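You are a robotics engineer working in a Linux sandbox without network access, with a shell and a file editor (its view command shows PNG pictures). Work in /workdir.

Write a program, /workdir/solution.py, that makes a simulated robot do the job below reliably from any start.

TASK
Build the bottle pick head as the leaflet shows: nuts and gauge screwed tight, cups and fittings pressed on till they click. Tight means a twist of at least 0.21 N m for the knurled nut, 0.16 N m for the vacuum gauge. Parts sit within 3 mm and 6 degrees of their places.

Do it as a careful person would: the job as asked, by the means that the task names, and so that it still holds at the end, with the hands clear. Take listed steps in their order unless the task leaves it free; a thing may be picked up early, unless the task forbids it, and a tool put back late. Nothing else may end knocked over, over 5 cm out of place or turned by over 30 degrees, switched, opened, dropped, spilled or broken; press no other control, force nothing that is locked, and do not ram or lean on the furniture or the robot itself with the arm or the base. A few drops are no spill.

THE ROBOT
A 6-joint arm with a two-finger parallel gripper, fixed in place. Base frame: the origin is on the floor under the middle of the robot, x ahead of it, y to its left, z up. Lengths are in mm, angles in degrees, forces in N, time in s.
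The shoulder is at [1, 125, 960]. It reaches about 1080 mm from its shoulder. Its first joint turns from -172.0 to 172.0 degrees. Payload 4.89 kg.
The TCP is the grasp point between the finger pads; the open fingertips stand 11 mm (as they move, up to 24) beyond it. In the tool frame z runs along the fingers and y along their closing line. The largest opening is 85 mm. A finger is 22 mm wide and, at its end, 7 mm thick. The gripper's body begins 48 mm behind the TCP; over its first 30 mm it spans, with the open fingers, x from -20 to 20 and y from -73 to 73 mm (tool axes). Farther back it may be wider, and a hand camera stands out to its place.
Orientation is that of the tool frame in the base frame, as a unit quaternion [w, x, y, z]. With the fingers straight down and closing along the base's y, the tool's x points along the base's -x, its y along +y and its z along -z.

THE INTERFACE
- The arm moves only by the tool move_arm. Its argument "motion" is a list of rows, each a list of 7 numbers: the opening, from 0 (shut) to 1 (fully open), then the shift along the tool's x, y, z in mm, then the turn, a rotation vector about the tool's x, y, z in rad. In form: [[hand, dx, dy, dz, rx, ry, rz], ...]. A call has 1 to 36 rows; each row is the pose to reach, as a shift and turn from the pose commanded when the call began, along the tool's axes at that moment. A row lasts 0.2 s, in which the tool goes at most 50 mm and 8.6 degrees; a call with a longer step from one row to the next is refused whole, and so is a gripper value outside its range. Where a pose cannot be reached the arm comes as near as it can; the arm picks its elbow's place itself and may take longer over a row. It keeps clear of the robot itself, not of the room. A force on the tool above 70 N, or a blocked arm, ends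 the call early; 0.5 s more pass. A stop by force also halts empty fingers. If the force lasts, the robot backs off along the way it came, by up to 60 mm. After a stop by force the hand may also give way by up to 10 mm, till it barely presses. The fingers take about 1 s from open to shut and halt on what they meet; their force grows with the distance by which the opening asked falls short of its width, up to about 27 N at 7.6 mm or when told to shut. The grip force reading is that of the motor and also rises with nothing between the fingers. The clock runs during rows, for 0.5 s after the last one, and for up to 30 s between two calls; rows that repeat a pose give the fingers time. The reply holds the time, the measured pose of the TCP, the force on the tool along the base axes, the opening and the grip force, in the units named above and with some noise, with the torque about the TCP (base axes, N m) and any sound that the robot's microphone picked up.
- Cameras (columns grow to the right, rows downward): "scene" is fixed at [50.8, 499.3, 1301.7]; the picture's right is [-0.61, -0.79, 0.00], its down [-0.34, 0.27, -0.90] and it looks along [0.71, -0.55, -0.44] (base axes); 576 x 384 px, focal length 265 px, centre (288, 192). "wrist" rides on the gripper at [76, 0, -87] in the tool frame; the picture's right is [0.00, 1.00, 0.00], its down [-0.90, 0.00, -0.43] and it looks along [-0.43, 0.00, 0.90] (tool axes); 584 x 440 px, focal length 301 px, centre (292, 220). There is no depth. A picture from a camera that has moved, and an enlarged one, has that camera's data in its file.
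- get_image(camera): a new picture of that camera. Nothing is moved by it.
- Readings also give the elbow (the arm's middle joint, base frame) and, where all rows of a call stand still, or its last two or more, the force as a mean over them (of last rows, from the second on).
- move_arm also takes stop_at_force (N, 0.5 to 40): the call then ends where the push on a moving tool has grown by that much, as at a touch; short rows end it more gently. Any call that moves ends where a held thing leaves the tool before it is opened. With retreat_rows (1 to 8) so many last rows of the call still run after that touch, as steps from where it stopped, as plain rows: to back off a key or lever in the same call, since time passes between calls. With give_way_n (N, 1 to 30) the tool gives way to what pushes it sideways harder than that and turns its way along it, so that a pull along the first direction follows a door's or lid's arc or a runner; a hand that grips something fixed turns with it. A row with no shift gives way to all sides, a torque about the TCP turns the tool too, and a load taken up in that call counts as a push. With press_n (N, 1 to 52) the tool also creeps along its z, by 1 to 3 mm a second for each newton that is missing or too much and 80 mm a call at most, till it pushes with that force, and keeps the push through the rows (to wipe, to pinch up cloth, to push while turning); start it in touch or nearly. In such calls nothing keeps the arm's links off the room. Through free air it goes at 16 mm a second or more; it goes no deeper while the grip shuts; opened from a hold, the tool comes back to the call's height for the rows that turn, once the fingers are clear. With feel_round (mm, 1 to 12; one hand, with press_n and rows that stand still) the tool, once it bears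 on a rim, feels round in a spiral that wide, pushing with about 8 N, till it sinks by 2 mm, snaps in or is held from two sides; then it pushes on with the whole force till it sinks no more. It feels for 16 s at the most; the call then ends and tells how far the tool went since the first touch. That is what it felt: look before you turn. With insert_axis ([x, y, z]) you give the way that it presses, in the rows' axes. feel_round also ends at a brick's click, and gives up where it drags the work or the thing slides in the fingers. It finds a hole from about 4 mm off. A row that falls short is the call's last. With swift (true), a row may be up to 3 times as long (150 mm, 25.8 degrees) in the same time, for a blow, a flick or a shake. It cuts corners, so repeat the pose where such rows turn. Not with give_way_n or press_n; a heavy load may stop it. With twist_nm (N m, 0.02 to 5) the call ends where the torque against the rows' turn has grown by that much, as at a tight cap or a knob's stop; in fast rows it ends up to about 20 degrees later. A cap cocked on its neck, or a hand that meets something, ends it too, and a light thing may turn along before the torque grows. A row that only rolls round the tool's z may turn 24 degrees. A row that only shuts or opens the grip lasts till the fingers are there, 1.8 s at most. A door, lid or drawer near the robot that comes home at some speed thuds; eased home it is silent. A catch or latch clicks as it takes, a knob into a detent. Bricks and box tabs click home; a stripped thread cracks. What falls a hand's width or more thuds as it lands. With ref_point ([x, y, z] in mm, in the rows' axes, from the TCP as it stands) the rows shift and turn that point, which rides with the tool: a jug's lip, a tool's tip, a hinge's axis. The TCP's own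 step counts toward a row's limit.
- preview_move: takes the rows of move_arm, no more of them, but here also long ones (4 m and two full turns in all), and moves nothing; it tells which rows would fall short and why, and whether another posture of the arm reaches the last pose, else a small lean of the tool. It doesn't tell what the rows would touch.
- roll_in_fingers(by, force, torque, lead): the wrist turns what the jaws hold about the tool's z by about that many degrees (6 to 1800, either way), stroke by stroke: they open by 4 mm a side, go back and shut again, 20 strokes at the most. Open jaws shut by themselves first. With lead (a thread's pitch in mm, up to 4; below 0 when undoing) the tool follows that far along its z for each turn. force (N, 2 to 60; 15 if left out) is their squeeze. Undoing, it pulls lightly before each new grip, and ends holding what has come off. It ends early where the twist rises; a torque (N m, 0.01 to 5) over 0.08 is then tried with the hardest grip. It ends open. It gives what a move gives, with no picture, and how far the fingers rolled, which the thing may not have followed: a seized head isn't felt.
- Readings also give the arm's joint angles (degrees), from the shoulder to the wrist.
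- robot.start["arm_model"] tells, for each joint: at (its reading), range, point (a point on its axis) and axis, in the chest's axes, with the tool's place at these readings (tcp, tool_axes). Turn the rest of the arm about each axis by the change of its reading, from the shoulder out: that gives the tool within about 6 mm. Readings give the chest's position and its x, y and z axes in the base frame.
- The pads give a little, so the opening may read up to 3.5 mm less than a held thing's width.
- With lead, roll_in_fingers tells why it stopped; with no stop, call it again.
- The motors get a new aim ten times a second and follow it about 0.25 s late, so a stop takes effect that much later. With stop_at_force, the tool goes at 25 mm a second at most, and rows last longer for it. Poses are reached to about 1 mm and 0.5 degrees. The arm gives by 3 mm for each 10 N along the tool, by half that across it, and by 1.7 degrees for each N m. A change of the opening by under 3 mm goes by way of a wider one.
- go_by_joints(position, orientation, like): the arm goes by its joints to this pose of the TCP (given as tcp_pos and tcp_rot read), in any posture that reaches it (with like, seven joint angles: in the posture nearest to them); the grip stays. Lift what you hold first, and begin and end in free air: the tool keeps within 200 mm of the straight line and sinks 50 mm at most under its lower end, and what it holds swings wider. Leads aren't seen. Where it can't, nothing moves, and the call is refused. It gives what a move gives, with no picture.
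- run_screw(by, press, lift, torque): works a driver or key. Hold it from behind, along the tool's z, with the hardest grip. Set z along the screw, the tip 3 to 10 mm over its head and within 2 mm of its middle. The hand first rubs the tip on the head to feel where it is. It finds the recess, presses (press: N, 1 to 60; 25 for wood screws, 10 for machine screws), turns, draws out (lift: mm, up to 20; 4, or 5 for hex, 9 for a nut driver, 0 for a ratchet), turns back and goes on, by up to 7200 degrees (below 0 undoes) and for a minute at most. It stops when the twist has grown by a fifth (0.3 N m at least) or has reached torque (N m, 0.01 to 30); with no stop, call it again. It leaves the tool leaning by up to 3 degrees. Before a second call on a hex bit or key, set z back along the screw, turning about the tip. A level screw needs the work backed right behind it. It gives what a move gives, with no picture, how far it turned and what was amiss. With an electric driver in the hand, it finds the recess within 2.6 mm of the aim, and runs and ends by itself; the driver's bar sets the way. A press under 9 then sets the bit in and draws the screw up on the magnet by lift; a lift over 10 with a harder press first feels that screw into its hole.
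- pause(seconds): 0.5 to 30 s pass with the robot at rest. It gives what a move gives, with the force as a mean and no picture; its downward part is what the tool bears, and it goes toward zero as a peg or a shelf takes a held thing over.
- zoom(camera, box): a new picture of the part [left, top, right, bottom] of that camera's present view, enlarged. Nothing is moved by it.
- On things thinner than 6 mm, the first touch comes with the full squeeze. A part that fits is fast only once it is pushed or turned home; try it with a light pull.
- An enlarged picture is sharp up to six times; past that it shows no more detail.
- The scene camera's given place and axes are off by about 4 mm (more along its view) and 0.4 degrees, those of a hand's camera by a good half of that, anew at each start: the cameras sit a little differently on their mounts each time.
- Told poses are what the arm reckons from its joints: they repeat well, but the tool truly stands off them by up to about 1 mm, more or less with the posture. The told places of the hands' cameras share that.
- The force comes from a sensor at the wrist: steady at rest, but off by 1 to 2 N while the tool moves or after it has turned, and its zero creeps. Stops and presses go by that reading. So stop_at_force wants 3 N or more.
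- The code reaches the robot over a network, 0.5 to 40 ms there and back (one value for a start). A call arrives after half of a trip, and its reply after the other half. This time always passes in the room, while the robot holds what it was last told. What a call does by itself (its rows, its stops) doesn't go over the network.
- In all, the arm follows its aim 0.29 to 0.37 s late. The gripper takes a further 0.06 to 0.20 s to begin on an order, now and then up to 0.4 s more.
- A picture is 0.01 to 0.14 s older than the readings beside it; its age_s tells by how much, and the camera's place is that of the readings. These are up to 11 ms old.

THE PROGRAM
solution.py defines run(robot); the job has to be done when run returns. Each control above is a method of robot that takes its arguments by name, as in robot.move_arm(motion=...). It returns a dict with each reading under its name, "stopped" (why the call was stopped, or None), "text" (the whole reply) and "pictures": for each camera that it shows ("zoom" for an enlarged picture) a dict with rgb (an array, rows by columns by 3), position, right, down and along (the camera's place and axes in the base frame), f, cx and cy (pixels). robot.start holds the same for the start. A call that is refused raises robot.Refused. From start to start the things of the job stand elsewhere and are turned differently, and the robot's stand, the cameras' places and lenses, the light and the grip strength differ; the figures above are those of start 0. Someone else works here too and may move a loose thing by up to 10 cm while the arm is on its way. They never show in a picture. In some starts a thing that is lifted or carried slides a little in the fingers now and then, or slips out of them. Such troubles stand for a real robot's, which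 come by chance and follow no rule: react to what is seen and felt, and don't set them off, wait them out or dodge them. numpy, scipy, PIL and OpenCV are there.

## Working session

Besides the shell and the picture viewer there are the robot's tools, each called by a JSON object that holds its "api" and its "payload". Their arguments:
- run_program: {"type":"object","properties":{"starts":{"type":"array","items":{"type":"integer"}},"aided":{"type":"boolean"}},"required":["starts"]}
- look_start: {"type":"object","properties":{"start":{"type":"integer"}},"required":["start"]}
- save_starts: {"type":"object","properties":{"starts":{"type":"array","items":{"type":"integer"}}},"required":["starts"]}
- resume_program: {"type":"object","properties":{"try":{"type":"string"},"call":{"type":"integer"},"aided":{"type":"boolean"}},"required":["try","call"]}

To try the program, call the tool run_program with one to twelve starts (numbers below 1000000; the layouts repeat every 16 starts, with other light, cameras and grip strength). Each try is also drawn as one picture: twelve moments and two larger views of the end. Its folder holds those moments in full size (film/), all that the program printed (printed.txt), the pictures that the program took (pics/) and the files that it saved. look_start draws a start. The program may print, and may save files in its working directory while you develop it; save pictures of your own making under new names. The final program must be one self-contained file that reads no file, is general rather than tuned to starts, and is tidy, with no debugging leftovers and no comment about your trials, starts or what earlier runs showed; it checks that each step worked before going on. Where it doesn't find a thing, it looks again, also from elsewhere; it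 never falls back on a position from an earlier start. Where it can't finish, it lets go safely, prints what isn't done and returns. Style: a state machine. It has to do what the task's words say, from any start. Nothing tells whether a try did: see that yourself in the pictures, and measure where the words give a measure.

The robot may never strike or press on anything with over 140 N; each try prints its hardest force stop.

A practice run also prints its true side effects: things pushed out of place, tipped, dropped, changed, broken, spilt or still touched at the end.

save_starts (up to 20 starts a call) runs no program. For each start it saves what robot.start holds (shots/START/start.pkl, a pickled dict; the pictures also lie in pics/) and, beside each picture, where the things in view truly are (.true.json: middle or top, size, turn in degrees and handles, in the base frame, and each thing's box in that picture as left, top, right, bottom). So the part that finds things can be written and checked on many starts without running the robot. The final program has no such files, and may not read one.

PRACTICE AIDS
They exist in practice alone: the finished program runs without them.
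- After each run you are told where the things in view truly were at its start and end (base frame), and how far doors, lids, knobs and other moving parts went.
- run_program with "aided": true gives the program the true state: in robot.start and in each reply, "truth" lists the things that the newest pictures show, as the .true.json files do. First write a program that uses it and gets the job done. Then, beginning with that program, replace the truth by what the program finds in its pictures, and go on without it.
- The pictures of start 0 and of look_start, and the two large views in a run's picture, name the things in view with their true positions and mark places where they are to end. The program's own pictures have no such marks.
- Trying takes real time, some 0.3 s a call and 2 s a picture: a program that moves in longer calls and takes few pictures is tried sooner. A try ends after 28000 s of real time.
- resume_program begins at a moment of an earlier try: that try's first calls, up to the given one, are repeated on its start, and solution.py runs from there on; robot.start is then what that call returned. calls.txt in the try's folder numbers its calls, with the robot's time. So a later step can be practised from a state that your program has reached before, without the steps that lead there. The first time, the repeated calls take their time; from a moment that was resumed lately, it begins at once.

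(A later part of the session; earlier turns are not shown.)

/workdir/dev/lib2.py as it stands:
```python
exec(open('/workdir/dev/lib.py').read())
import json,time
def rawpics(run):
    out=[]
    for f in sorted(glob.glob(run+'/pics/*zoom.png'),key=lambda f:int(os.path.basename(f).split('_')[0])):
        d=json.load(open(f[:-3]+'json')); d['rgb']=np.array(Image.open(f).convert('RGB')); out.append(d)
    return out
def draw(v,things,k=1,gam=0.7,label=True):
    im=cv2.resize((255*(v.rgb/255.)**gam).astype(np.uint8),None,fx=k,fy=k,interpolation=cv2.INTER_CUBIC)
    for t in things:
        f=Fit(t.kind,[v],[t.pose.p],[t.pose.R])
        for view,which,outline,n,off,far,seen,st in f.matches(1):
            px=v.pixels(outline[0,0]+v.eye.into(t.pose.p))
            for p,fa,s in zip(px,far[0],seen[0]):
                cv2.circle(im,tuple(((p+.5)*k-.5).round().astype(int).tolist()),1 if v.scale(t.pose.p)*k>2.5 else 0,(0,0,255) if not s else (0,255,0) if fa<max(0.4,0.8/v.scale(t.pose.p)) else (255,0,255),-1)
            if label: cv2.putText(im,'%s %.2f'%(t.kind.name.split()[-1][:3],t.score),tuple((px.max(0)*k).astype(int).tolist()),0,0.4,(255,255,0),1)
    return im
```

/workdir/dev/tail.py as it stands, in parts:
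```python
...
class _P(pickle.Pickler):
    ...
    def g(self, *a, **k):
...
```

```bash
cd /workdir && cat src/e_plan.py
```

```text
# ------------------------------------------------------------- the planner

MOST_LEAN, MOST_SLANT = 62.0, 50.0
OPENING_MARGINS = ((13, 0.0), (7, 2.0))


@dataclass(eq=False)
class Hold:
    """How a part sits in the fingers: its pose in the tool frame, and how poor a grip that is."""
    kind: object
    pose: Pose
    cost: float = 0.0

    @property
    def slant(self):
        return angle(self.pose.axis, -Z)

    @cached_property
    def skin(self):
        return self.pose.out(self.kind.skin)

    @cached_property
    def width(self):
        return round(np.ptp(self.skin[:, 1]) if abs(self.pose.axis[1]) > 0.7 else self.kind.width)

    @cached_property
    def reach(self):
        """How far the tool backs off to be clear of the part."""
        return fingertip(self.width) - self.skin[:, 2].min() + 10


@dataclass
class Stance:
    """A pose of the tool at which it takes or leaves a part, and the opening that it has room for there."""
    pose: Pose
    hold: Hold
    cost: float
    opening: int = 0

    @property
    def before(self):
        return self.pose.at(0, 0, -self.hold.reach)

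    @property
    def way(self):
        """Poses on the open fingers' way to it."""
        before = self.before
        return self.pose, self.pose.at(0, 0, -self.hold.reach / 2), before, before.shifted(25 * Z), before.shifted(60 * Z)


@lru_cache(None)
def holds_of(kind):
    """The sound ways to hold a kind of part."""
    tip = fingertip(kind.width)
    if kind is BAR:
        return [Hold(kind, Pose(vec(x, 0, tip - depth), turn(Y, slant) @ DOWN @ turn(Z, 90)),
                     0.25 * abs(x) + (8 - depth) / 2 + 0.2 * abs(slant))
                for x in (0, -12, 12, -24, 24) for depth in (8, 5, 2) for slant in (0, -15, 15)]
    zone = np.arange(*kind.zone, 0.5) - kind.height / 2
    hand, holds = Solids(gripper(round(kind.width))), []
    for slant, x, depth in itertools.product(range(-165, 181, 15), range(-12, 13, 3), (1, 2.5, 4, 5.5, 7, 10, 13, 16)):
        pose = Pose(vec(x, 0, tip - depth), turn(Y, slant) @ DOWN).at(0, 0, -zone.mean())
        line = pose.p + zone[:, None] * pose.axis
        held = 0.5 * np.sum((abs(line[:, 0]) < 10) & (line[:, 2] < tip))
        margin = np.minimum(11 - abs(line[:, 0]), tip - line[:, 2]).max()
        gaps = hand.distances(pose.out(kind.skin)).min(1) if held >= 6 and margin >= 3 else None
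        if gaps is not None and gaps.min() > -1.2 and np.sort(gaps)[2] > 3:
            cost = 0.4 * max(min(np.ptp(zone), 16) - held, 0) + 0.5 * max(9 - margin, 0) + 0.1 * abs(x)
            holds.append(Hold(kind, pose, cost + 0.05 * depth + (gaps.min() < -0.3)))
    if kind is not STEM:
        tip, radius = fingertip(kind.height), kind.width / 2
        holds.append(Hold(kind, Pose(vec(0, 0, tip - min(radius - 3, 9)), turn(Y, 90) @ turn(X, 90)), 8))
    return holds


def upright_axes(axis, across):
    """Axes with the third along an axis and the second as near to a direction as can be."""
    first = unit(np.cross(across, axis))
    return np.stack([first, np.cross(axis, first), axis], 1)


def cheapest(stances, extra):
    """The stance whose cost is least once a further cost, which takes long to work out, is added."""
    best, slack = None, 0.0
    for stance in sorted(stances, key=lambda stance: stance.cost):
        slack += 0.006 * bool(best)
        if best and stance.cost > best.cost - slack:
            break
        stance.cost += extra(stance)
        if stance.cost < (best.cost if best else np.inf):
            best = stance
    return best


def vantage(target, yaw, slope, distance, off=20):
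    """A pose from which the camera sees a target at a slope to the vertical, off the fingers' line."""
    axes = tool_axes(yaw, direction(yaw, 180 - slope + off))
    return Pose(target - distance * direction(yaw, 180 - slope) - axes @ CAMERA.p, axes)


def riders(thing, others):
    """The parts that stand on the bar or lean against it, if the thing is the bar."""
    return [other for other in others if thing.kind is BAR and Solids(thing.solids).gap(other.skin - 2 * Z).min() < 1]


class Planner:
    """Chooses poses and ways for the tool that the arm reaches without touching anything."""

    def __init__(self, arm, bench):
        self.arm, self.bench = arm, bench
        self.failed = []

    def stances(self, holds, poses):
        """The tool's poses that go with some holds and some poses of the part."""
        for hold in holds:
            inverse = hold.pose.inverse
            for pose in poses:
                lean = np.degrees(np.arccos(min(1, max(-1, -pose.R[2] @ inverse.axis))))
                if lean < MOST_LEAN:
                    yield Stance(pose @ inverse, hold, hold.cost + lean / 25 + (lean / 48) ** 6)

    def room(self, stance, solids):
        """What it costs to come to a stance and work the fingers there; sets the stance's opening."""
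        pose, width, way = stance.pose, stance.hold.width, stance.way
        shut, best = solids.gripper_gap([pose], width), np.inf
        for margin, price in OPENING_MARGINS:
            if shut >= LEAST_GAP and price < best and self.arm.reaches(pose):
                gap = min(shut, solids.gripper_gap(way, width + margin))
                cost = price + 0.5 * max(ROOMY_GAP - gap, 0) ** 2
                if gap >= LEAST_GAP and cost < best:
                    best, stance.opening = cost, width + margin
        if (best == np.inf or solids.gap(self.arm.links(pose)).min() < LINK_RADIUS
                or not all(map(self.arm.reaches, (stance.before, way[-1], pose.shifted(60 * Z))))):
            return np.inf
        tried = sum(norm(q.p - pose.p) < 20 and norm(q.rotvec_to(pose)) < 0.45 for q in self.failed)
        joints = self.arm.solve(pose)[0]
        return best + 6 * tried + 8 * (abs(joints[0]) > 105) + (joints[5] / 160) ** 2

    def around(self, point, without=()):
        return Solids(self.bench.solids(without)).near(point + vec(0, 60, 200)[:, None] * Z, 230)

    def setting(self, hold, seat, solids=None):
        """The best stance from which to leave a held part on a seat; a lying part must have room to be raised."""
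        def extra(stance):
            cost, part = self.room(stance, solids), stance.pose @ hold.pose
            if cost < np.inf and lying:
                yaw = heading(part.axis)
                raising = Pose(part.p + 9 * Z, tool_axes(yaw, -direction(yaw, 45))).at(0, 0, -fingertip(hold.width))
                cost += min(self.room(Stance(raising, hold, 0), solids), 30)
            return cost

        yaws, lying = (0, 180) if hold.kind is BAR else range(0, 360, 15), abs(seat.pose.axis[2]) < 0.99
        poses = [Pose(seat.pose.p, turn(Z, yaw) @ seat.pose.R @ turn(Z, roll))
                 for yaw in yaws for roll in (0, 180)[:1 + lying]]
        solids = solids or self.around(seat.pose.p)
        return cheapest(self.stances([hold], poses), extra)

    def grasp(self, thing, seats, without=()):
        """The best stance from which to take a thing to one of some seats, and that seat."""
        @lru_cache(None)
        def onward(hold):
            for rank, (seat, there) in enumerate(zip(seats, surroundings)):
                setting = self.setting(hold, seat, there)
                if setting:
                    return setting.cost - hold.cost + rank, seat
            return np.inf, None

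        def extra(stance):
            cost = self.room(stance, solids)
            return cost + onward(stance.hold)[0] if cost < np.inf else cost

        solids, *surroundings = (self.around(place.pose.p, [thing, *without]) for place in (thing, *seats))
        axis = thing.pose.axis
        axes = upright_axes(axis, np.cross(Z, axis) if abs(axis[2]) < 0.99 else self.bench.frame.R[:, 1])
        axes, step = (thing.pose.R, 180) if thing.kind is BAR else (axes, 15)
        poses = [Pose(thing.pose.p, axes @ turn(Z, roll)) for roll in range(0, 360, step)]
        if thing.kind is not BAR and thing.kind.reversible:
            poses += [Pose(pose.p, pose.R @ DOWN) for pose in poses]
        holds = [hold for hold in holds_of(thing.kind) if hold.slant < MOST_SLANT or not all(s.depth for s in seats)]
        best = cheapest(self.stances(holds, poses), extra)
        return best and (best, onward(best.hold)[1])

    def berths(self, thing, tilt):
        """Seats on free places of the table, near a thing, where it can rest at a tilt."""
        bench, kind = self.bench, thing.kind
        solids = Solids(bench.solids([thing])[1:])
        if kind is STEM and tilt == 0:
            return [hole for hole in bench.stem_holes if solids.gap(hole.pose.p - 10 * Z) > 12]
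        spots = bench.frame.out(lattice(np.arange(-150, 200, 10), np.arange(-500, 500, 10), [TABLE]).reshape(-1, 3))
        free, radius = solids.gap(spots + 15 * Z) - kind.size, norm(level(spots - self.arm.base))
        cost = norm(spots - thing.pose.p) + 25 * np.maximum(50 - free, 0) + 4 * np.maximum(abs(radius - 620) - 130, 0)
        axes, seats = bench.frame.R @ turn(Y, tilt), []
        for _ in range(3):
            spot = spots[cost.argmin()]
            cost[norm(spots - spot) < 80] = np.inf
            seats.append(Seat(kind, Pose(spot - (kind.skin @ axes[2]).min() * Z, axes)))
        return seats

    def errand(self, thing, seat, without=()):
        """A stance and a goal for a thing: the seat if that is easy, else a free place where it rests more upright."""
        plans = [(0, self.grasp(thing, [seat], without) if seat else None)]
        for tilt in sorted({0, *thing.kind.rests}):
            detour = 6 + tilt / 9 + (60 if seat and tilt > thing.tilt - 20 else 0)
            if all(not plan or price + plan[0].cost > detour + 3 for price, plan in plans):
                plans.append((detour, self.grasp(thing, self.berths(thing, tilt), without)))
        return min(plans, key=lambda pair: pair[0] + pair[1][0].cost if pair[1] else np.inf)[1]

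    def berth_for(self, hold):
        """A free place where a part can be set down as it is held, or None."""
        thing = Thing(hold.kind, self.arm.aim @ hold.pose)
        berths = (berth for tilt in sorted({0, *hold.kind.rests}) for berth in self.berths(thing, tilt))
        return next((berth for berth in berths if self.setting(hold, berth)), None)

    def touches(self, stance, thing):
        return Solids(thing.solids).gripper_gap(stance.way, stance.opening) < LEAST_GAP

    def within_reach(self, pose, target):
        """A pose swung about a target, toward or away from the robot, till the arm reaches it in free air."""
        terrain = self.bench.terrain(20)
        poses = (pose.turned(turn(np.cross(target - self.arm.base, Z), by), target) for by in (0, 8, -8, 16, -16, 24, -24, 32, 40))
        return next((q for q in poses if self.arm.reaches(q) and self.rise(q, gripper_skin(85, 8), terrain) < -20), self.arm.aim)

    def vantages(self, thing, count):
        """Poses near the present one that show a thing from different sides."""
        centre, terrain = thing.pose.p, self.bench.terrain(15)
        solids = Solids(s for s in self.around(centre, [thing]).solids if norm(level(s.pose.p - centre)) > 3)
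        marks, choices = thing.skin[::len(thing.skin) // 11] + 2 * Z, []
        for yaw, slope in itertools.product(range(0, 360, 30), (15, 32, 48)):
            for distance in (230, 290, 350):
                pose = vantage(centre, heading(self.bench.frame.R[:, 0]) + yaw, slope, distance)
                if self.arm.reaches(pose) and self.rise(pose, gripper_skin(85, 8), terrain) < -20:
                    sight = unit(pose.out(CAMERA.p) - centre)
                    hidden = (solids.gap(marks + np.arange(3, 130, 4)[:, None, None] * sight).min(0) < 0).mean()
                    choices.append((pose, sight, 12 * hidden + abs(slope - 32) / 16 + distance / 60))
                    break
        chosen, yaw = [], self.arm.yaw_of(self.arm.aim)
        for _ in range(min(count, len(choices))):
            costs = [cost + abs(self.arm.yaw_of(pose) - yaw) / 120
                     + sum(max(40 - angle(sight, other), 0) / 3 for _, other, _ in chosen)
                     for pose, sight, cost in choices]
            chosen.append(choices.pop(int(np.argmin(costs))))
            yaw = self.arm.yaw_of(chosen[-1][0])
        return [pose for pose, _, _ in chosen]

    def rise(self, pose, skin, terrain):
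        """How far a pose must be raised for a skin on the tool, and the arm's links, to be above the terrain."""
        underside = self.arm.links(pose)[:, None] + LINK_RADIUS * (np.vstack([0.7 * circle(9), 0.25 * circle(3)]) - Z)
        points = np.vstack([pose.out(skin), *underside])
        return (terrain(points) - points[:, 2]).max()

    def route(self, goal, skin, step, margin, floor):
        """Poses that go up, across to a goal with a margin over everything and a floor, and down."""
        start, bare = self.arm.aim, self.bench.terrain(margin)
        across = [start] + self.arm.sweep(goal, step)
        rises = [self.rise(q, skin, lambda points: np.maximum(bare(points) + margin, floor)) for q in across]
        heights = maximum_filter1d(np.maximum(rises, 0), 3) + [q.p[2] for q in across]
        heights = np.minimum(np.maximum.accumulate(heights), np.maximum.accumulate(heights[::-1])[::-1])
        apart = abs(np.subtract.outer(*[np.arange(len(heights))] * 2))
        across = [Pose(vec(*q.p[:2], z), q.R) for q, z in zip(across, (heights - 0.7 * step * apart).max(1))]
        return across[:1] * 2 * bool(across[0].p[2] > start.p[2]) + across[1:] + [across[-1], goal]
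```

```bash
cd /workdir && cat src/f_skills.py; cat dev/tail.py
```

```text
# -------------------------------------------------------------- the skills

SEEN, SURELY_SEEN = 0.3, 0.5


class Eye:
    """Takes enlarged pictures with the wrist camera."""

    def __init__(self, robot, arm):
        self.robot, self.arm = robot, arm
        self.mount, self.grey = np.zeros(6), None
        self.lens = View(robot.get_image(camera="wrist")["pictures"]["wrist"], self.mount, None, arm.width)

    def zoom(self, middle, half, *scene):
        box_ = [int(round(v)) for v in (*(middle - half), *(middle + half))]
        picture = self.robot.zoom(camera="wrist", box=box_)["pictures"]["zoom"]
        return View(picture, self.mount, self.grey, self.arm.width, *scene)

    def overview(self):
        """Two pictures that cover the part of the view that is clear of the fingers."""
        size = self.lens.size
        return [self.zoom(size * [across, 0.29], size * 0.29) for across in (0.29, 0.71)]

    def close_up(self, point, span, screens=()):
        local, size = CAMERA.into(self.arm.pose.into(point)), self.lens.size
        half = size / 2 / np.clip(size[1] * local[2] / (self.lens.f * span), 1.2, 6)
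        return self.zoom(np.clip(self.lens.pixels(local), half, size - half), half, screens, local[2])


def fineness(views, point):
    """How closely edges can be expected to match in some views."""
    return max(0.25, 0.7 / min(view.scale(point) for view in views))


def refit(thing, views, freedom, shifts=np.zeros((1, 3)), frame=np.eye(3), merit=lambda find: find.score):
    """A thing's pose drawn onto its edges in some views, starting from where it should be or beside that."""
    fit = Fit(thing.kind, views, thing.pose.p + shifts, [thing.pose.R] * len(shifts))
    tolerance = fineness(views, thing.pose.p)
    fit.refine(np.geomspace(min(3 * max(freedom[:3]), 2), tolerance, 8), freedom, frame)
    return max(fit.things(tolerance), key=merit)


class Hand:
    """Looks at parts, takes them, sets them down and tightens them."""

    def __init__(self, robot, arm, eye, bench):
        self.robot, self.arm, self.eye, self.bench = robot, arm, eye, bench
        self.planner = Planner(arm, bench)
        self.hold = None

    def check_grip(self):
        if self.hold and self.arm.width < min(self.hold.width - 8, 7):
            kind, self.hold = self.hold.kind, None
            raise Lost(f"the {kind.name} slipped out of the fingers")

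    def move(self, *goals, **options):
        """Moves through free air, and makes sure of having arrived."""
        reply = self.arm.move(*goals, **options)
        if reply["stopped"] and self.hold:
            self.arm.grip(0)
        self.check_grip()
        if norm(self.arm.pose.p - goals[-1].p) > 3.5 or norm(self.arm.pose.rotvec_to(goals[-1])) > 0.05:
            raise Trouble(f"the arm did not get where it should ({reply['stopped'] or 'out of reach'})")

    def travel(self, goal, floor=45):
        skin = gripper_skin(round(max(self.arm.opening, self.arm.width)), 8)
        skin, step = (np.vstack([skin, self.hold.skin]), 20) if self.hold else (skin, 40)
        floor += self.bench.frame.p[2] + TABLE
        self.move(*self.planner.route(goal, skin, step, 12, floor), step=1.24 * step)

    def look_from(self, pose, floor=45):
        """Goes to a pose for a picture, which tells as much if the arm falls a little short."""
        try:
            self.travel(pose, floor)
        except Trouble:
            if self.arm.reply["stopped"] and "force" in self.arm.reply["stopped"]:
                raise

    def examine(self, thing, seated=False):
        """A thing's pose from close pictures of it, or None if it isn't there."""
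        def merit(find):
            gap = 0 if seated else Solids(screens).gap(find.skin).min()
            return find.score * (1 - 0.5 * ramp(-gap, 1.2, 3) - 0.3 * ramp(gap, 1.8, 4))

        kind, centre, views, found = thing.kind, thing.pose.p, [], None
        screens = self.bench.solids([thing])
        for pose in self.planner.vantages(thing, 3):
            self.look_from(pose)
            views.append(self.eye.close_up(centre, min(2 * kind.size + 45, 260), screens))
            if len(views) < 2:
                continue
            finds = [refit(thing, views, (5, 5, 5, 12, 12, 12), np.arange(-3, 13, 3)[:, None] * Z)]
            if not seated and kind is not BAR:
                finds += find_parts(kind, views, self.bench.spots(centre, 14), fineness(views, centre), 80)
            found = max(finds, key=merit)
            if found.score > SURELY_SEEN:
                break
        return found if found and found.score > SEEN else None

    def pick(self, thing, stance):
        arm, kind, goal = self.arm, thing.kind, stance.pose
        self.planner.failed.append(goal)
        arm.opening = stance.opening
        self.travel(stance.before)
        view = self.eye.close_up(thing.pose.p, 2 * kind.size + 35, self.bench.solids([thing]))
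        if view.locate(view.eye.into(thing.skin))[2].mean() > 0.6:
            seen = refit(thing, [view], (0.4, 0.4, 0.2, 0.3, 0.3, 0.3))
            if seen.score < SEEN / 2:
                raise Trouble(f"the {kind.name} seems to have moved")
            goal = goal.shifted(seen.pose.p - thing.pose.p)
        self.move(goal.at(0, 0, 8 - stance.hold.reach), goal, step=4, stop_at_force=6)
        pose = arm.pose.inverse @ goal @ stance.hold.pose
        arm.grip(0)
        if not -4.5 < arm.width - stance.hold.width < 2.5:
            arm.grip(stance.opening)
            raise Trouble(f"the fingers did not close on the {kind.name} as they should")
        self.hold = Hold(kind, Pose(pose.p * [1, 0, 1], stance.hold.pose.R))
        self.bench.loose.remove(thing)
        self.move(goal.shifted(20 * Z), step=4, settle=0, stop_at_force=15)
        self.planner.failed.pop()

    def see_hold(self):
        """Measures how the held part sits in the fingers, and tells whether it has slid."""
        def belief(find):
            return find.score * (1 - norm(find.pose.p - part.pose.p) / 100 - angle(find.pose.axis, part.pose.axis) / 130)

        kind, old = self.hold.kind, self.hold.pose
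        view = self.eye.close_up(self.arm.pose.out(old.p), 2 * kind.size + 35, self.bench.solids())
        tool, part = view.tool, Thing(kind, view.tool @ old)
        still = refit(part, [view], (0.4, 0.3, 0.15, 0.7, 2, 0.7), frame=tool.R)
        shifts = lattice(np.arange(-16, 17, 4), [0], np.arange(-8, 21, 4)).reshape(-1, 3) @ tool.R.T
        turned = (part.pose.turned(turn(tool.R[:, 1], by), tool.out([0, 0, 15])) for by in range(-36, 37, 12))
        moved = max((refit(Thing(kind, pose), [view], (3, 0.3, 3, 0.7, 8, 0.7), shifts, tool.R, belief)
                     for pose in turned), key=belief)
        across = norm(np.cross(moved.pose.p - still.pose.p, unit(still.pose.p - view.eye.p)))
        slid = moved.score > max((1.2 if across > 1.2 else 2) * still.score + 0.03, SEEN / 2)
        if slid or still.score > SEEN / 2:
            self.hold = Hold(kind, tool.inverse @ (moved if slid else still).pose)
        return slid

    def hover(self, seat):
        """Brings the held part to just above a seat; gives the stance at which it will sit there."""
        for _ in range(3):
            stance = self.planner.setting(self.hold, seat)
            if not stance:
                raise Trouble(f"the {seat.kind.name} sits badly in the fingers")
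            self.travel(stance.pose.shifted((seat.depth + 20) * Z))
            if not self.see_hold():
                break
        stance.pose, stance.hold = stance.pose @ stance.hold.pose @ self.hold.pose.inverse, self.hold
        goal = stance.pose.shifted((seat.depth + 4) * Z)
        self.move(goal.shifted(10 * Z), goal, step=4, stop_at_force=5)
        if norm(level(self.arm.pose.p - goal.p)) > 0.4:
            self.move(goal.shifted(0.6 * level(goal.p - self.arm.pose.p) - Z))
        return stance

    def lower(self, seat, stance, spiral):
        """Lowers and presses the held part; tells whether it went home."""
        def short():
            self.check_grip()
            return arm.pose.p[2] - stance.pose.p[2]

        arm = self.arm
        if not seat.clicks:
            arm.move(arm.aim.shifted(-(short() + 6) * Z), step=1.7 if seat.depth > 5 else 1, settle=1, stop_at_force=3.5)
        for _ in range(2):
            if not seat.push or (short() < 1.2 and not seat.clicks):
                break
            reply = arm.follow([arm.aim] * 5, press_n=seat.push, feel_round=spiral, insert_axis=(-Z @ arm.aim.R).tolist())
            if seat.clicks and reply.get("heard") and short() < 3:
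                return True
        if seat.clicks:
            return short() < 2 and bool(arm.move(arm.aim.shifted(4 * Z), step=0.4, stop_at_force=3)["stopped"])
        return short() < (2 if seat.push else 3.5)

    def put(self, seat):
        for spiral in (2, 3, 4):
            stance = self.hover(seat)
            if self.lower(seat, stance, spiral):
                self.let_go(stance.opening, self.hold.reach)
                return Thing(seat.kind, stance.pose @ stance.hold.pose)
            self.planner.failed.append(stance.pose)
            self.move(stance.pose.shifted((seat.depth + 10) * Z), step=4, stop_at_force=15)
        raise Trouble(f"the {seat.kind.name} does not go home")

    def let_go(self, opening, reach):
        self.hold = None
        self.arm.grip(opening)
        self.move(self.arm.aim.at(0, 0, -reach), step=8, settle=1)

    def tighten(self, seat, part):
        """Screws down a part that sits on its thread; tells whether the twist rose as asked."""
        arm, (length, pitch, twist) = self.arm, seat.thread
        stroke = 50 if seat.kind is GAUGE else 720
        hold = min((hold for hold in holds_of(seat.kind) if hold.slant < 1), key=lambda hold: hold.cost)
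        home = seat.pose.p + (hold.pose.p[2] - length) * Z
        yaws = heading(self.bench.frame.R[:, 0]) + vec(0, 180)
        yaw = min(yaws, key=lambda yaw: abs(arm.solve(Pose(home, tool_axes(yaw)))[0][5]))
        axes, left = tool_axes(yaw + min(stroke, 120) / 2), part.pose.p[2] - seat.pose.p[2] + length
        arm.opening = hold.width + 10
        self.travel(Pose(home + (left + hold.reach) * Z, axes))
        self.move(Pose(home + left * Z, axes), step=4, stop_at_force=6)
        while True:
            reply = arm.take(self.robot.roll_in_fingers(by=stroke, force=15, torque=twist, lead=pitch))
            left -= pitch * stroke / 360
            if reply["stopped"] or left < -3:
                break
            self.move(*arm.sweep(Pose(home + max(left, 0) * Z, axes), 5), settle=1)
        self.let_go(hold.width + 10, hold.reach + 5)
        return "torque asked" in (reply["stopped"] or "")


# ---- development logging
import pickle, time, traceback, os
np.set_printoptions(suppress=True, linewidth=220, precision=1)
_LOG = open('log.txt', 'w'); _REC = []; _J = []; _SN = []
def _say(*a): print('%5.0f' % _J[0].arm.reply['t'], '#%d' % len(_REC), *a, file=_LOG, flush=True)
def _t(t):
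    if not t: return 'None'
    return '%s %s tilt %.0f s%.2f' % (t.kind.name.split()[-1], _J[0].bench.frame.into(t.pose.p), t.tilt, t.score)
class _Robot:
    def __init__(self, robot):
        self._r, self.start, self.Refused = robot, robot.start, robot.Refused
    def __getattr__(self, name):
        def call(**kw):
            try: r = getattr(self._r, name)(**kw)
            except self.Refused as e:
                _REC.append((name, kw, str(e))); raise
            d = dict(r); d['pictures'] = {k: {a: b for a, b in p.items() if a != 'rgb'} for k, p in (r.get('pictures') or {}).items()}
            _REC.append((name, kw, d))
            if _J and (r.get('stopped') or r.get('heard')):
                _say('      >', name[:4], *['%s=%s' % (k[:5], v) for k, v in kw.items() if k not in ('motion', 'insert_axis')], '|', str(r.get('stopped')).replace('stopped in ', '').replace('the force on the tool changed by as much', 'touch#').split('#')[0][:90], '|', r.get('heard') or '', 'F', r.get('wrist_force'), 'w', r.get('grip_width'), r.get('the tool went since the first touch', ''), r.get('fingers rolled', ''))
            return r
        return call
import io, types
class _P(pickle.Pickler):
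    names = {id(v): k for k, v in list(globals().items()) if isinstance(v, (Turned, Plate)) or (isinstance(v, type) and v.__module__ == __name__)}
    def persistent_id(self, o):
        if isinstance(o, _Robot): return 'ROBOT'
        if isinstance(o, np.ndarray) and o.size > 200: return 'BIG'
        return self.names.get(id(o))
def _snap(name, a, k):
    b = io.BytesIO(); _P(b).dump((_J[0], a, k)); _SN.append((name, len(_REC), b.getvalue()))
def _save():
    pickle.dump(({k: v for k, v in _J[0].robot.start.items() if k != 'pictures'}, _REC, _SN), open('rec.pkl', 'wb'))
def _wrap(cls, name, show):
    f = getattr(cls, name)
    def g(self, *a, **k):
        t0 = time.process_time(); _snap(cls.__name__ + '.' + name, a, k)
        try: r = f(self, *a, **k)
        except Trouble as e:
            if cls is Job: _say('TROUBLE', name, e)
            raise
        s = show(self, r, *a)
        if s: _say(s, '(%.0fs)' % (time.process_time() - t0) if time.process_time() - t0 > 4 else '')
        return r
    setattr(cls, name, g)
_refit, _fits = refit, []
def refit(*a, **k):
    r = _refit(*a, **k); _fits.append(r); del _fits[:-8]; return r
def _hold(self, r):
    o = max(_fits[1:], key=lambda t: t.score); tool = self.arm.pose
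    return '   hold slid=%s %s slant %.1f | still s%.2f | other s%.2f %s %.0f' % (r, self.hold.pose.p, self.hold.slant, _fits[0].score, o.score, (o.pose.p - _fits[0].pose.p) @ tool.R, angle(o.pose.axis, _fits[0].pose.axis))
_wrap(Hand, 'examine', lambda s, r, t, *a: '   examine ' + _t(t) + ' -> ' + (('%s tilt %.0f s%.2f' % ((r.pose.p - t.pose.p) @ s.bench.frame.R, r.tilt, r.score)) if r else 'None'))
_wrap(Hand, 'see_hold', _hold)
_wrap(Hand, 'lower', lambda s, r, seat, st, sp: '   lower %s off %s lean %.0f' % (r, (s.arm.pose.p - st.pose.p) @ s.bench.frame.R, angle(st.pose.axis, -Z)))
_wrap(Job, 'calibrate', lambda s, r: 'cal %s rings %s bias %s' % (s.eye.mount.round(2).tolist(), s.rings.ravel(), s.arm.bias))
_wrap(Job, 'survey', lambda s, r: 'survey ' + '; '.join(_t(t) for t in s.bench.loose) + ' MISSING %s' % {q.kind.name for q in s.bench.seats if s.bench.missing(q.kind) > 0})
_wrap(Job, 'plan', lambda s, r: 'PLAN ' + _t(s.thing) + (' first' if r is State.LOOK else ' cost %.1f lean %.0f hold %s slant %.0f open %d -> %s' % (s.stance.cost, angle(s.stance.pose.axis, -Z), s.stance.hold.pose.p, s.stance.hold.slant, s.stance.opening, 'SEAT' if s.goal is s.seat else _t(s.goal.part))))
for _n in ('find', 'choose', 'look', 'pick', 'put', 'check', 'recover', 'finish'): _wrap(Job, _n, lambda s, r: None)
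_wrap(Job, 'tighten', lambda s, r: '   tight %s' % s.seat.tight)
def run(robot):
    robot = _Robot(robot); job = Job(robot); _J.append(job); t0 = time.time()
    try:
        if '_hook' in globals(): _hook(job)
        job.run()
        if job.bench:
            M = job.bench.frame
            for v in (80, -80):
                job.hand.look_from(vantage(M.out([30, v, 30]), heading(M.R[:, 0]), 50, 330, 15)); job.eye.close_up(M.out([30, v, 35]), 170)
    except Exception:
        _say('CRASH', traceback.format_exc()); raise
    finally:
        print('cpu %.0f wall %.0f' % (time.process_time(), time.time() - t0))
        _save()
```

```bash
cd /workdir && cat src/g_job.py; cat dev/ed.py dev/rp.py lg tb tmp/t23.py
```

```text
# ----------------------------------------------------------------- the job

# Bearings at which the manifold is looked for.
BEARINGS = (15, 55, -30, -70, 90, 35, -10, -50, 75)
# Views that calibrate the camera: ring, yaw, slope, distance and angle off the fingers' line.
RING_VIEWS = ((0, 0, 20, 330, 20), (1, 0, 20, 330, 20), (1, 0, 8, 190, 30), (1, 110, 28, 190, 28), (1, 0, 28, 190, 28),
              (0, 0, 0, 190, 0), (0, 0, 48, 210, 32), (0, -110, 28, 190, 28))
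# Views of the bench: u, v, yaw and slope.  The second round is for things that the first one missed.
SURVEY_ROUNDS = (
    [(-70, v, 0, 24) for v in (-450, -225, 0, 225, 450)] + [(130, v, -90, 16) for v in (400, 80, -240)]
    + [(130, v, 90, 16) for v in (-400, -80, 240)],
    [(250, 450, 0, 35), (0, 330, -40, 45), (90, 110, -125, 35), (-20, 60, 0, 52), (220, 0, 0, 35),
     (-20, -60, 20, 50), (90, -110, 125, 35), (0, -330, 40, 45), (250, -450, 0, 35)])
MOST_TRIES = 9


class State(enum.Enum):
    FIND = enum.auto()
    CALIBRATE = enum.auto()
    SURVEY = enum.auto()
    CHOOSE = enum.auto()
    LOOK = enum.auto()
    PLAN = enum.auto()
    PICK = enum.auto()
    PUT = enum.auto()
    CHECK = enum.auto()
    TIGHTEN = enum.auto()
    RECOVER = enum.auto()
    FINISH = enum.auto()


class Job:
    """The state machine: each state is the method of its name, which returns the next state."""

    def __init__(self, robot):
        self.robot, self.arm = robot, Arm(robot)
        self.eye = Eye(robot, self.arm)
        self.rings = self.bench = self.hand = self.planner = None
        self.seat = None    # the seat that is next to be filled
        self.thing = None   # the part that is being dealt with
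        self.stance = None  # from where it is taken
        self.goal = None    # the seat to which it goes, on the manifold or on the table
        self.aside = False  # whether it is only moved out of the way
        self.lost = False   # whether a part has gone astray since the last survey
        self.troubles = 0

    def run(self):
        state = State.FIND
        while state:
            try:
                state = getattr(self, state.name.lower())()
            except (Trouble, self.robot.Refused) as trouble:
                print(f"{state.name.lower()}: {trouble}")
                self.troubles += 1
                self.lost |= isinstance(trouble, Lost)
                state = None if state is State.FINISH else State.RECOVER if self.troubles < 40 else State.FINISH
        self.report()

    def find(self):
        """Sweeps the camera over the room in front till it sees the manifold's two rings."""
        arm, height = self.arm, self.arm.base[2] - 168
        arm.opening = FULL_OPENING
        arm.move(arm.aim.shifted(max(height + 310 - arm.aim.p[2], 0) * Z), settle=0)
        for bearing in BEARINGS:
            centre = level(arm.base) + 640 * direction(bearing) + height * Z
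            arm.move(*arm.sweep(vantage(centre, bearing, 24, 480, 12), 38))
            self.rings = find_rings(self.eye.overview(), centre)
            if self.rings is not None:
                return State.CALIBRATE
        return State.FINISH

    def calibrate(self):
        """Looks at the rings from several sides, to learn where the manifold is and how the camera sits."""
        arm, eye, sightings, offsets = self.arm, self.eye, [], []
        self.set_up_bench()
        for ring, yaw, slope, distance, off in RING_VIEWS:
            bearing = heading(self.rings[ring] - arm.base) - 10
            self.hand.look_from(vantage(self.rings[ring], bearing + yaw, slope, distance, off), floor=110)
            for which in (0, 1) if distance > 300 else (ring,):
                view = eye.close_up(self.rings[which], 65)
                pixel = ring_pixel(view, self.rings[which], red=bool(which))
                offsets.append(view.tool.p - arm.pose.p)
                sightings += [(view, which, pixel)] * (pixel is not None)
            eye.mount, self.rings = adjust(sightings, self.rings)
        if len(sightings) < len(RING_VIEWS) or abs(norm(self.rings[0] - self.rings[1]) - PORT_SPACING) > 1.5:
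            raise Trouble("the manifold's rings were not seen well")
        arm.rebase(np.mean(offsets, 0))
        self.set_up_bench()
        return State.SURVEY

    def set_up_bench(self):
        blue, red = self.rings
        self.bench = Bench(Pose((blue + red) / 2 - RING_HEIGHT * Z, turn(Z, heading(blue - red) - 90)))
        self.hand = Hand(self.robot, self.arm, self.eye, self.bench)
        self.planner = self.hand.planner

    def survey(self):
        """Looks over the whole bench and finds everything on it anew."""
        bench, views, self.lost = self.bench, [], False
        for seat in bench.exposed_springs():
            seat.filled = self.sits(seat, self.hand.examine(seat.part, seated=True))
        for shots in SURVEY_ROUNDS:
            for u, v, yaw, slope in shots:
                target = bench.frame.out([u, v, TABLE])
                pose = vantage(target, heading(bench.frame.R[:, 0]) + yaw, slope, 440, 12)
                self.hand.look_from(self.planner.within_reach(pose, target), floor=150)
                views += self.eye.overview()
            if self.eye.grey is None:
                self.eye.grey = np.median([view.rgb[::8, ::8] for view in views], (0, 1, 2))
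            self.confirm(bench.read(views, self.eye.grey))
            if not any(bench.missing(seat.kind) > 0 for seat in bench.seats):
                break
        return State.CHOOSE

    def confirm(self, finds):
        """Takes the best finds of each kind as the loose parts, after a close look at the doubtful ones."""
        bench = self.bench
        for thing in finds:
            if bench.missing(thing.kind) > 0:
                thing = thing if thing.score > SURELY_SEEN - 0.08 else self.hand.examine(thing)
                bench.loose += distinct([thing] if thing else [], bench.loose + bench.fitted)

    def choose(self):
        """Picks the next seat and a part for it."""
        self.seat = next((seat for seat in self.bench.seats if not seat.done), None)
        if not self.seat or self.seat.tries >= MOST_TRIES:
            return State.FINISH
        self.seat.tries += 1
        if self.seat.filled:
            return State.CHECK
        parts = [thing for thing in self.bench.loose if thing.kind is self.seat.kind]
        if not parts:
            self.seat.tries += 3
            return State.SURVEY
        self.thing, self.aside = min(parts, key=lambda thing: norm(thing.pose.p - self.arm.aim.p)), False
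        return State.LOOK

    def look(self):
        """Makes sure of the part's pose just before it is taken."""
        loose, found = self.bench.loose, self.hand.examine(self.thing)
        if not found:
            raise Lost(f"the {self.thing.kind.name} is no longer where it was")
        loose[loose.index(self.thing)] = self.thing = found
        return State.PLAN

    def plan(self):
        """Decides whether the part goes to its seat, or to a free place first, or another one must make way."""
        thing, others = self.thing, [other for other in self.bench.loose if other is not self.thing]
        plan = self.planner.errand(thing, None if self.aside else self.seat)
        if plan:
            in_way = riders(thing, others)
        else:
            others = [other for other in others if other.kind is not BAR]
            plan = self.planner.errand(thing, None if self.aside else self.seat, others)
            if not plan:
                raise Trouble(f"the fingers cannot get at the {thing.kind.name}")
            in_way = [other for other in others if self.planner.touches(plan[0], other)]
        for other in in_way:
            if not self.aside and self.planner.errand(other, None):
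                self.thing, self.aside = other, True
                return State.LOOK
        self.stance, self.goal = plan
        return State.PICK

    def pick(self):
        self.hand.pick(self.thing, self.stance)
        return State.PUT

    def put(self):
        self.set_down(self.goal)
        return State.CHECK if self.goal is self.seat else State.CHOOSE

    def set_down(self, seat):
        part = self.hand.put(seat)
        if seat is self.seat:
            seat.filled = True
        else:
            self.bench.loose.append(part)

    def sits(self, seat, part):
        """Whether a part that was seen is on its seat, or on its way down the thread there."""
        if not part:
            return False
        off = part.pose.p - seat.pose.p
        lowest = -2.5 - (seat.thread[0] if seat.thread else 0)
        return norm(level(off)) < 2.5 and lowest < off[2] < 2.2 and part.tilt < 7

    def check(self):
        """Looks whether the part sits where it should."""
        self.thing = self.hand.examine(self.seat.part, seated=True)
        if not self.sits(self.seat, self.thing):
            self.seat.filled = False
            if self.thing:
                self.bench.loose.append(self.thing)
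                return State.CHOOSE
            raise Lost(f"the {self.seat.kind.name} did not stay on its seat")
        return State.CHOOSE if self.seat.done else State.TIGHTEN

    def tighten(self):
        """Screws the part down, and looks whether it has reached the end of its thread."""
        seat = self.seat
        twisted = self.hand.tighten(seat, self.thing)
        home = Thing(seat.kind, seat.pose.shifted(-seat.thread[0] * Z))
        part = self.hand.examine(home, seated=True)
        seat.tight = bool(twisted and part and norm(part.pose.p - home.pose.p) < 2)
        return State.CHOOSE

    def recover(self):
        """Gets the hand free and empty after a trouble."""
        if not self.hand or self.eye.grey is None:
            return State.FIND
        self.free_hand()
        return State.SURVEY if self.lost else State.CHOOSE

    def free_hand(self):
        arm, hand = self.arm, self.hand
        if hand.hold:
            arm.move(arm.aim.shifted(15 * Z), step=3, stop_at_force=12)
            hand.check_grip()
            hand.see_hold()
            berth = not arm.reply["stopped"] and self.planner.berth_for(hand.hold)
            if berth:
                return self.set_down(berth)
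            arm.move(arm.aim.shifted(-150 * Z), step=3, stop_at_force=4)
            hand.hold = None
        if arm.opening < arm.width - 2:
            arm.grip(min(arm.width + 8, FULL_OPENING))
        arm.move(arm.aim.at(0, 0, -45), step=5, stop_at_force=15)

    def finish(self):
        """Leaves the hand empty and well above the work."""
        if self.hand:
            self.free_hand()
            above = self.bench.frame.out([-90, 0, 260])
            self.hand.travel(Pose(above, tool_axes(heading(above - self.arm.base))), floor=150)

    def report(self):
        left = [seat.kind.name for seat in self.bench.seats if not seat.done] if self.bench else ["no manifold found"]
        print("Not done: " + ", ".join(left) if left else "The pick head is built.")


def run(robot):
    Job(robot).run()
def sub(f,a,b,n=1):
    f=f if '/' in f else __import__('glob').glob('/workdir/src/%s_*.py'%f)[0]
    s=open(f).read(); assert s.count(a)>=1,(f,a); assert n==0 or s.count(a)==1,('many',f,a); open(f,'w').write(s.replace(a,b))
def between(f,a,z,b):
    f=f if '/' in f else __import__('glob').glob('/workdir/src/%s_*.py'%f)[0]
    s=open(f).read(); assert s.count(a)==1,(f,a,s.count(a)); i=s.index(a); j=s.index(z,i+1) if z else len(s); open(f,'w').write(s[:i]+b+s[j:])
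# replay helpers: R=Run('021_start67'); R.pic(call)
exec(open('/workdir/dev/lib2.py').read())
class Run:
    def __init__(s,name):
        s.dir=sorted(glob.glob('/workdir/runs/*_start%s'%name))[-1] if not os.path.exists(str(name)) else name
        d=pickle.load(open(s.dir+'/rec.pkl','rb')); s.start,s.rec=d[:2]; s.snaps=d[2] if len(d)>2 else []
        fs=sorted(glob.glob(s.dir+'/pics/*zoom.png'),key=lambda f:int(os.path.basename(f).split('_')[0]))
        zs=[i+1 for i,r in enumerate(s.rec) if r[0]=='zoom' and not isinstance(r[2],str)]
        s.files=dict(zip(zs,fs)); assert len(zs)==len(fs),(len(zs),len(fs))
    def pic(s,n):
        n=max(k for k in s.files if k<=n)
        d=dict(s.rec[n-1][2]['pictures']['zoom']); d['rgb']=np.array(Image.open(s.files[n]).convert('RGB')); return d
    def show(s,ns,cols=3,scale=0.75,gam=0.7):
        mont([(255*(s.pic(n)['rgb']/255.)**gam).astype(np.uint8) for n in ns],'/workdir/tmp/m.png',cols,scale,labels=[str(n) for n in ns])
    def state(s,name,n):
        """job as it was at the last call of that name begun before call n"""
        import io
        nm,at,b=[x for x in s.snaps if x[0].endswith(name) and x[1]<=n][-1]
        run=s
        class Mock:
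            start=s.start; i=at
            class Refused(Exception): pass
            def __getattr__(m,f):
                def call(**kw):
                    while run.rec[m.i][0]!=f: m.i+=1
                    m.i+=1; r=dict(run.rec[m.i-1][2])
                    if f=='zoom': r['pictures']={'zoom':run.pic(m.i)}
                    return r
                return call
        mock=Mock(); BIG=object()
        class U(pickle.Unpickler):
            def persistent_load(u,k): return mock if k=='ROBOT' else BIG if k=='BIG' else globals()[k]
        job,a,k=U(io.BytesIO(b)).load(); seen=set()
        def clean(o):
            if id(o) in seen or o is mock or isinstance(o,(Turned,Plate,type)): return
            seen.add(id(o))
            if isinstance(o,(list,tuple)): [clean(x) for x in o]
            elif isinstance(o,dict):
                for q in list(o):
                    if o[q] is BIG: del o[q]
                    else: clean(o[q])
            elif hasattr(o,'__dict__'): clean(o.__dict__)
        clean((job,a,k)); s.views=[]; z=job.eye.zoom
        def zoom(*q): s.views.append(z(*q)); return s.views[-1]
        job.eye.zoom=zoom
        return job,a,k
    def calls(s,a,b,text=False):
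        for n in range(a,b+1):
            f,kw,r=s.rec[n-1]
            if isinstance(r,str): print(n,f,'REFUSED',r); continue
            if 'tcp_pos' not in r: continue
            m=np.array(kw.get('motion',[[0]*7])); w,x,y,z=r['tcp_rot']
            print(n,f[:4],len(m),m[-1].round(2).tolist(),{k:v for k,v in kw.items() if k not in('motion','insert_axis')} or '','t',r['t'],r['tcp_pos'],'F',r['wrist_force'],'w',r['grip_width'],'q',np.delete(r['joint angles'],2).round().astype(int).tolist(),(r['stopped'] or '')[:70])
            if text: print('     ',[l for l in r['text'].split('\n') if ':' not in l[:18]])
#!/bin/bash
# lg start from to [width]
d=$(ls -d /workdir/runs/*_start$1 | tail -1)
awk -v a=${2:-0} -v b=${3:-99999} '{n=substr($2,2)+0} n>=a&&n<=b' $d/log.txt | cut -c7- | sed -E 's/ +/ /g; s/\[ /[/g; s/ \]/]/g' | cut -c1-${4:-170}
#!/bin/bash
# tb start [before] [max troubles]: context of troubles
./lg $1 0 99999 ${4:-175} | grep -B${2:-3} -m${3:-4} TROUBLE
exec(open('/workdir/dev/rp.py').read())
import resource
rss=lambda: resource.getrusage(0).ru_maxrss//1024
R=Run(int(sys.argv[1])); job,a,k=R.state('survey',int(sys.argv[2])); print('before',rss()); t0=time.process_time()
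job.hand.look_from=lambda *a,**k:0
def conf(finds):
    print('; '.join('%s %s %.0f s%.2f'%(t.kind.name.split()[-1],job.bench.frame.into(t.pose.p).round().astype(int),t.tilt,t.score) for t in job.bench.loose+finds)); print('peak',rss(),'cpu',time.process_time()-t0); sys.exit()
job.confirm=conf; job.survey()
```

```bash
cd /workdir && cat dev/lib2.py | head -30; ls runs | tail -32 | tr '\n' ' '; for d in runs/02[1-4]_*; do echo $d $(grep -c "slipped out" $d/log.txt 2>/dev/null) $(grep "slipped out" $d/log.txt 2>/dev/null | cut -c1-70 | tr '\n' '|') ; done; cat tmp/t22.py; cat dev/world.py; df -h /workdir | tail -1
```

```text
exec(open('/workdir/dev/lib.py').read())
import json,time
def rawpics(run):
    out=[]
    for f in sorted(glob.glob(run+'/pics/*zoom.png'),key=lambda f:int(os.path.basename(f).split('_')[0])):
        d=json.load(open(f[:-3]+'json')); d['rgb']=np.array(Image.open(f).convert('RGB')); out.append(d)
    return out
def draw(v,things,k=1,gam=0.7,label=True):
    im=cv2.resize((255*(v.rgb/255.)**gam).astype(np.uint8),None,fx=k,fy=k,interpolation=cv2.INTER_CUBIC)
    for t in things:
        f=Fit(t.kind,[v],[t.pose.p],[t.pose.R])
        for view,which,outline,n,off,far,seen,st in f.matches(1):
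            px=v.pixels(outline[0,0]+v.eye.into(t.pose.p))
            for p,fa,s in zip(px,far[0],seen[0]):
                cv2.circle(im,tuple(((p+.5)*k-.5).round().astype(int).tolist()),1 if v.scale(t.pose.p)*k>2.5 else 0,(0,0,255) if not s else (0,255,0) if fa<max(0.4,0.8/v.scale(t.pose.p)) else (255,0,255),-1)
            if label: cv2.putText(im,'%s %.2f'%(t.kind.name.split()[-1][:3],t.score),tuple((px.max(0)*k).astype(int).tolist()),0,0.4,(255,255,0),1)
    return im
020_start55 020_start56 020_start58 020_start59 020_start60 020_start61 020_start63 021_start67 022_start68 022_start73 022_start78 022_start83 023_start64 023_start65 023_start66 023_start69 023_start70 023_start71 023_start72 023_start74 023_start75 023_start76 023_start79 023_start84 024_start64 024_start65 024_start66 024_start70 024_start71 024_start72 024_start79 024_start84 runs/021_start67 0
runs/022_start68 0
runs/022_start73 0
runs/022_start78 1 568 #271 TROUBLE put the keeper bar slipped out of the fingers|
runs/022_start83 1 623 #297 TROUBLE put the knurled nut slipped out of the fingers|
runs/023_start64 0
runs/023_start65 0
runs/023_start66 0
runs/023_start69 0
runs/023_start70 0
runs/023_start71 0
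runs/023_start72 0
runs/023_start74 0
runs/023_start75 0
runs/023_start76 0
runs/023_start79 0
runs/023_start84 0
runs/024_start64 0
runs/024_start65 0
runs/024_start66 0
runs/024_start70 0
runs/024_start71 1 1304 #494 TROUBLE put the suction cup slipped out of the fingers|
runs/024_start72 0
runs/024_start79 2 364 #180 TROUBLE put the coil spring slipped out of the fingers| 508 #253 TROUBLE put the coil spring slipped out of the fingers|
runs/024_start84 1 603 #288 TROUBLE put the cup stem slipped out of the fingers|
exec(open('/workdir/dev/world.py').read())
def case(seed):
    rng=np.random.default_rng(seed); lay=sorted(RUNS)[seed%14]; arm,B,P=world(lay)
    i=rng.integers(len(B.seats)); seat=B.seats[i]; k=seat.kind
    for s in B.seats[:i+1]:
        t=next(t for t in B.loose if t.kind is s.kind); B.loose.remove(t)
        if s is not seat: s.filled=True; s.tight=bool(s.thread)
    board=Pose(*pickle.load(open(RUNS[lay]+'/furn.pkl','rb'))[1]); B.stem_holes=[Seat(STEM, board.at(u, v, 40.5), 14, 5) for u, v, _ in STEM_BOARD.holes]
    S=Solids(B.solids()); flat=Solids(s for s in B.solids() if not s.round)
    while True:
        p=t.pose.p+rng.uniform()*(seat.pose.p-t.pose.p)+rng.normal(0,25,3)
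        R=turn(Z,rng.normal(0,8))@t.pose.R if k is BAR else turn(Z,rng.uniform(0,360))@turn(Y,rng.choice([84,96]) if k is STEM else rng.choice([r for r in k.rests if r]))
        zs=np.arange(900,730,-.5); g=flat.gap(level(p)+zs[:,None]*Z); p[2]=zs[np.argmax(g<0.01)]+0.3-(k.skin@R[2]).min()
        q=Thing(k,Pose(p,R))
        if S.gap(q.skin).min()>-0.3 and B.frame.into(p)[0]>-200: break
    if rng.uniform()<0.5 and k is not BAR and p[2]<765:
        d=unit(np.cross(R[:,2],Z)+1e-6*X)*rng.choice([-1,1])
        for _ in range(70):
            n=Thing(k,q.pose.shifted(d))
            if S.gap(n.skin).min()<-0.3 or B.frame.into(n.pose.p)[0]<-195: break
            q=n
    B.loose.append(q); return arm,B,P,seat,q
if __name__=='__main__':
  for seed in map(int,sys.argv[1:]):
    arm,B,P,seat,t=case(seed); out='%d %s %s tilt %.0f ax %.0f:'%(seed,t.kind.name,B.frame.into(t.pose.p).round(),t.tilt,heading(t.pose.axis@B.frame.R)); t0=time.time()
    for _ in range(5):
        pl=P.errand(t,seat)
        if not pl:
            pl=P.errand(t,seat,[o for o in B.loose if o is not t and o.kind is not BAR]); out+=' (clear)'
        if not pl: out+=' FAIL'; break
        out+=' %s/%.0f/%.0f'%('SEAT' if pl[1] is seat else '%.0f'%pl[1].part.tilt,angle(pl[0].pose.axis,-Z),pl[0].cost)
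        if pl[1] is seat: break
        B.loose.remove(t); st=P.setting(pl[0].hold,pl[1]); t=Thing(t.kind,st.pose@st.hold.pose); B.loose.append(t)
    else: out+=' LOOP'
    print(out,'%.0fs'%(time.time()-t0),flush=True)
exec(open('/workdir/dev/data.py').read())
def world(lay):
    run=RUNS[lay]; x=np.load(run+'/x.npy'); b,r=x[6:9],x[9:12]; M=Pose((b+r)/2-.4*Z,turn(Z,heading(b-r)-90))
    P=[Pose(*q) for q in pickle.load(open(run+'/furn.pkl','rb'))]
    class R: start=pickle.load(open('/workdir/shots/%d/start.pkl'%lay,'rb'))
    arm=Arm(R); B=Bench(M)
    B.furniture.update(rest=rest_solids(P[0]),sb=STEM_BOARD.solids(P[1]),cb=CUP_BOARD.solids(P[2]),lf=leaflet_solids(P[3]))
    F=[Thing(PARTS[k],Pose(p,R),s) for k,p,R,s in pickle.load(open(run+'/found.pkl','rb'))]
    B.loose=[Thing(BAR,P[0])]+sum([[t for t in F if t.kind is k][:B.wanted(k)] for k in PARTS],[])
    return arm,B,Planner(arm,B)
/dev/vda        252G  4.2G   78G   6% /
```

```bash
cd /workdir && cat > tmp/offs.py <<'E'
import re,glob,sys,collections,numpy as np
np.set_printoptions(suppress=True,precision=1,linewidth=200)
D=collections.defaultdict(list)
for f in sorted(sum([glob.glob('runs/%s_*/log.txt'%r) for r in sys.argv[1:]],[])):
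    k=None;n=0
    for l in open(f):
        m=re.search(r'PLAN (\w+)',l)
        if m: k=m[1]+('' if 'SEAT' in l else '-berth'); n=0
        n+='press=' in l
        m=re.search(r'lower (\w+) off \[(.*?)\]',l)
        if m: o=np.array(m[2].split(),float); D[k].append((m[1]=='True',np.hypot(*o[:2]),o[2],n)); n=0
for k,v in D.items():
    v=np.array(v); g=v[v[:,0]>0]
    print(k,len(v),'fail',v[v[:,0]==0][:,1:3].round(1).tolist(),'lat',np.percentile(g[:,1],[50,90,100]),'z',np.percentile(g[:,2],[0,10,50,90,100]),'presses',np.bincount(v[:,3].astype(int)))
E
python tmp/offs.py 024; ./lg 64 135 175
```

```text
sleeve 17 fail [] lat [0.4 0.8 1. ] z [-0.3 -0.3  0.   0.6  1. ] presses [16  1]
spring 40 fail [[2.5, 2.1]] lat [0.6 1.6 2.7] z [-1.5 -1.   0.4  1.5  2.1] presses [28 10  2]
stem 27 fail [] lat [0.5 1.3 2.3] z [-2.3 -1.1 -0.2  0.5  0.9] presses [27]
bar 6 fail [] lat [0.4 1.  1. ] z [-0.2 -0.2  0.1  0.3  0.4] presses [6]
nut 13 fail [] lat [ 0.2  0.5 10.3] z [-6.   0.4  0.7  1.   1.1] presses [12  1]
cup 23 fail [] lat [0.7 1.5 1.8] z [-1.8 -0.4  0.1  0.4  0.6] presses [ 0 23]
cup-berth 7 fail [] lat [0.3 0.5 0.6] z [-1.2 -1.  -0.2  0.9  2. ] presses [7]
fitting 10 fail [] lat [0.3 0.8 0.8] z [ 0.  -0.   0.1  0.2  0.3] presses [ 0 10]
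gauge 5 fail [] lat [0.3 0.4 0.5] z [-0.2 -0.2  0.2  0.5  0.5] presses [5]
spring-berth 9 fail [] lat [0.3 0.5 0.6] z [-0.5 -0.1  0.6  1.4  1.8] presses [9]
fitting-berth 1 fail [] lat [0.4 0.4 0.4] z [1.7 1.7 1.7 1.7 1.7] presses [1]
nut-berth 3 fail [] lat [0.2 0.3 0.3] z [-0.4 -0.2  0.5  0.6  0.6] presses [3]
gauge-berth 1 fail [] lat [0.1 0.1 0.1] z [0.4 0.4 0.4 0.4 0.4] presses [1]
#137 examine spring [50. 26. 8.3] tilt 0 s0.00 -> [0.2 0.6 0.6] tilt 0 s0.66 
#141 examine spring [164. 380.4 -39.1] tilt 2 s0.60 -> [-0.1 0.1 0.1] tilt 0 s0.71 
#141 PLAN spring [163.9 380.6 -39.] tilt 0 s0.71 cost 5.6 lean 15 hold [0.1 0. 21.8] slant 15 open 29 -> SEAT 
#149 hold slid=False [1.2 -0.1 21.7] slant 14.9 | still s0.40 | other s0.62 [2.8 0.1 -4.3] 12 
#152 > move stop_=3.5 | row 9: touch | F [-0.4, 0.2, 0.5] w 15.6 
#153 > move press=5 feel_=2 | row 5: it sank and bears again, or is held from two sides; the commanded pose is now the m | F [0.3, 0.1, 0.6] w 15.6 [-2.0, -0.8, 0.1] 
#154 lower True off [-0.4 -1.4 1.4] lean 15 
#156 TROUBLE put the arm did not get where it should (out of reach)
#161 examine spring [-116.6 424.8 -40.5] tilt 1 s0.65 -> [-0.4 -0. 1.8] tilt 0 s0.68 
#161 PLAN spring [-117. 424.8 -38.7] tilt 0 s0.68 cost 0.9 lean 0 hold [0. 0. 20.3] slant 0 open 29 -> SEAT 
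#168 hold slid=False [-0.1 0. 19.9] slant 0.4 | still s0.49 | other s0.54 [-2.4 -0.1 7.8] 11 
#169 > move stop_=5 | row 3: touch | F [0.2, 0.2, 1.0] w 15.3 
#170 TROUBLE put the arm did not get where it should (stopped in row 3: the force on the tool changed by as much as was asked; the commanded pose now lies on the row's li
#172 hold slid=False [-0.2 0. 19.9] slant 0.2 | still s0.50 | other s0.55 [-5. -0.1 8.1] 13 
#174 hold slid=False [-0.2 0. 19.9] slant 0.2 | still s0.47 | other s0.53 [-4.1 0. 7.4] 1 
```

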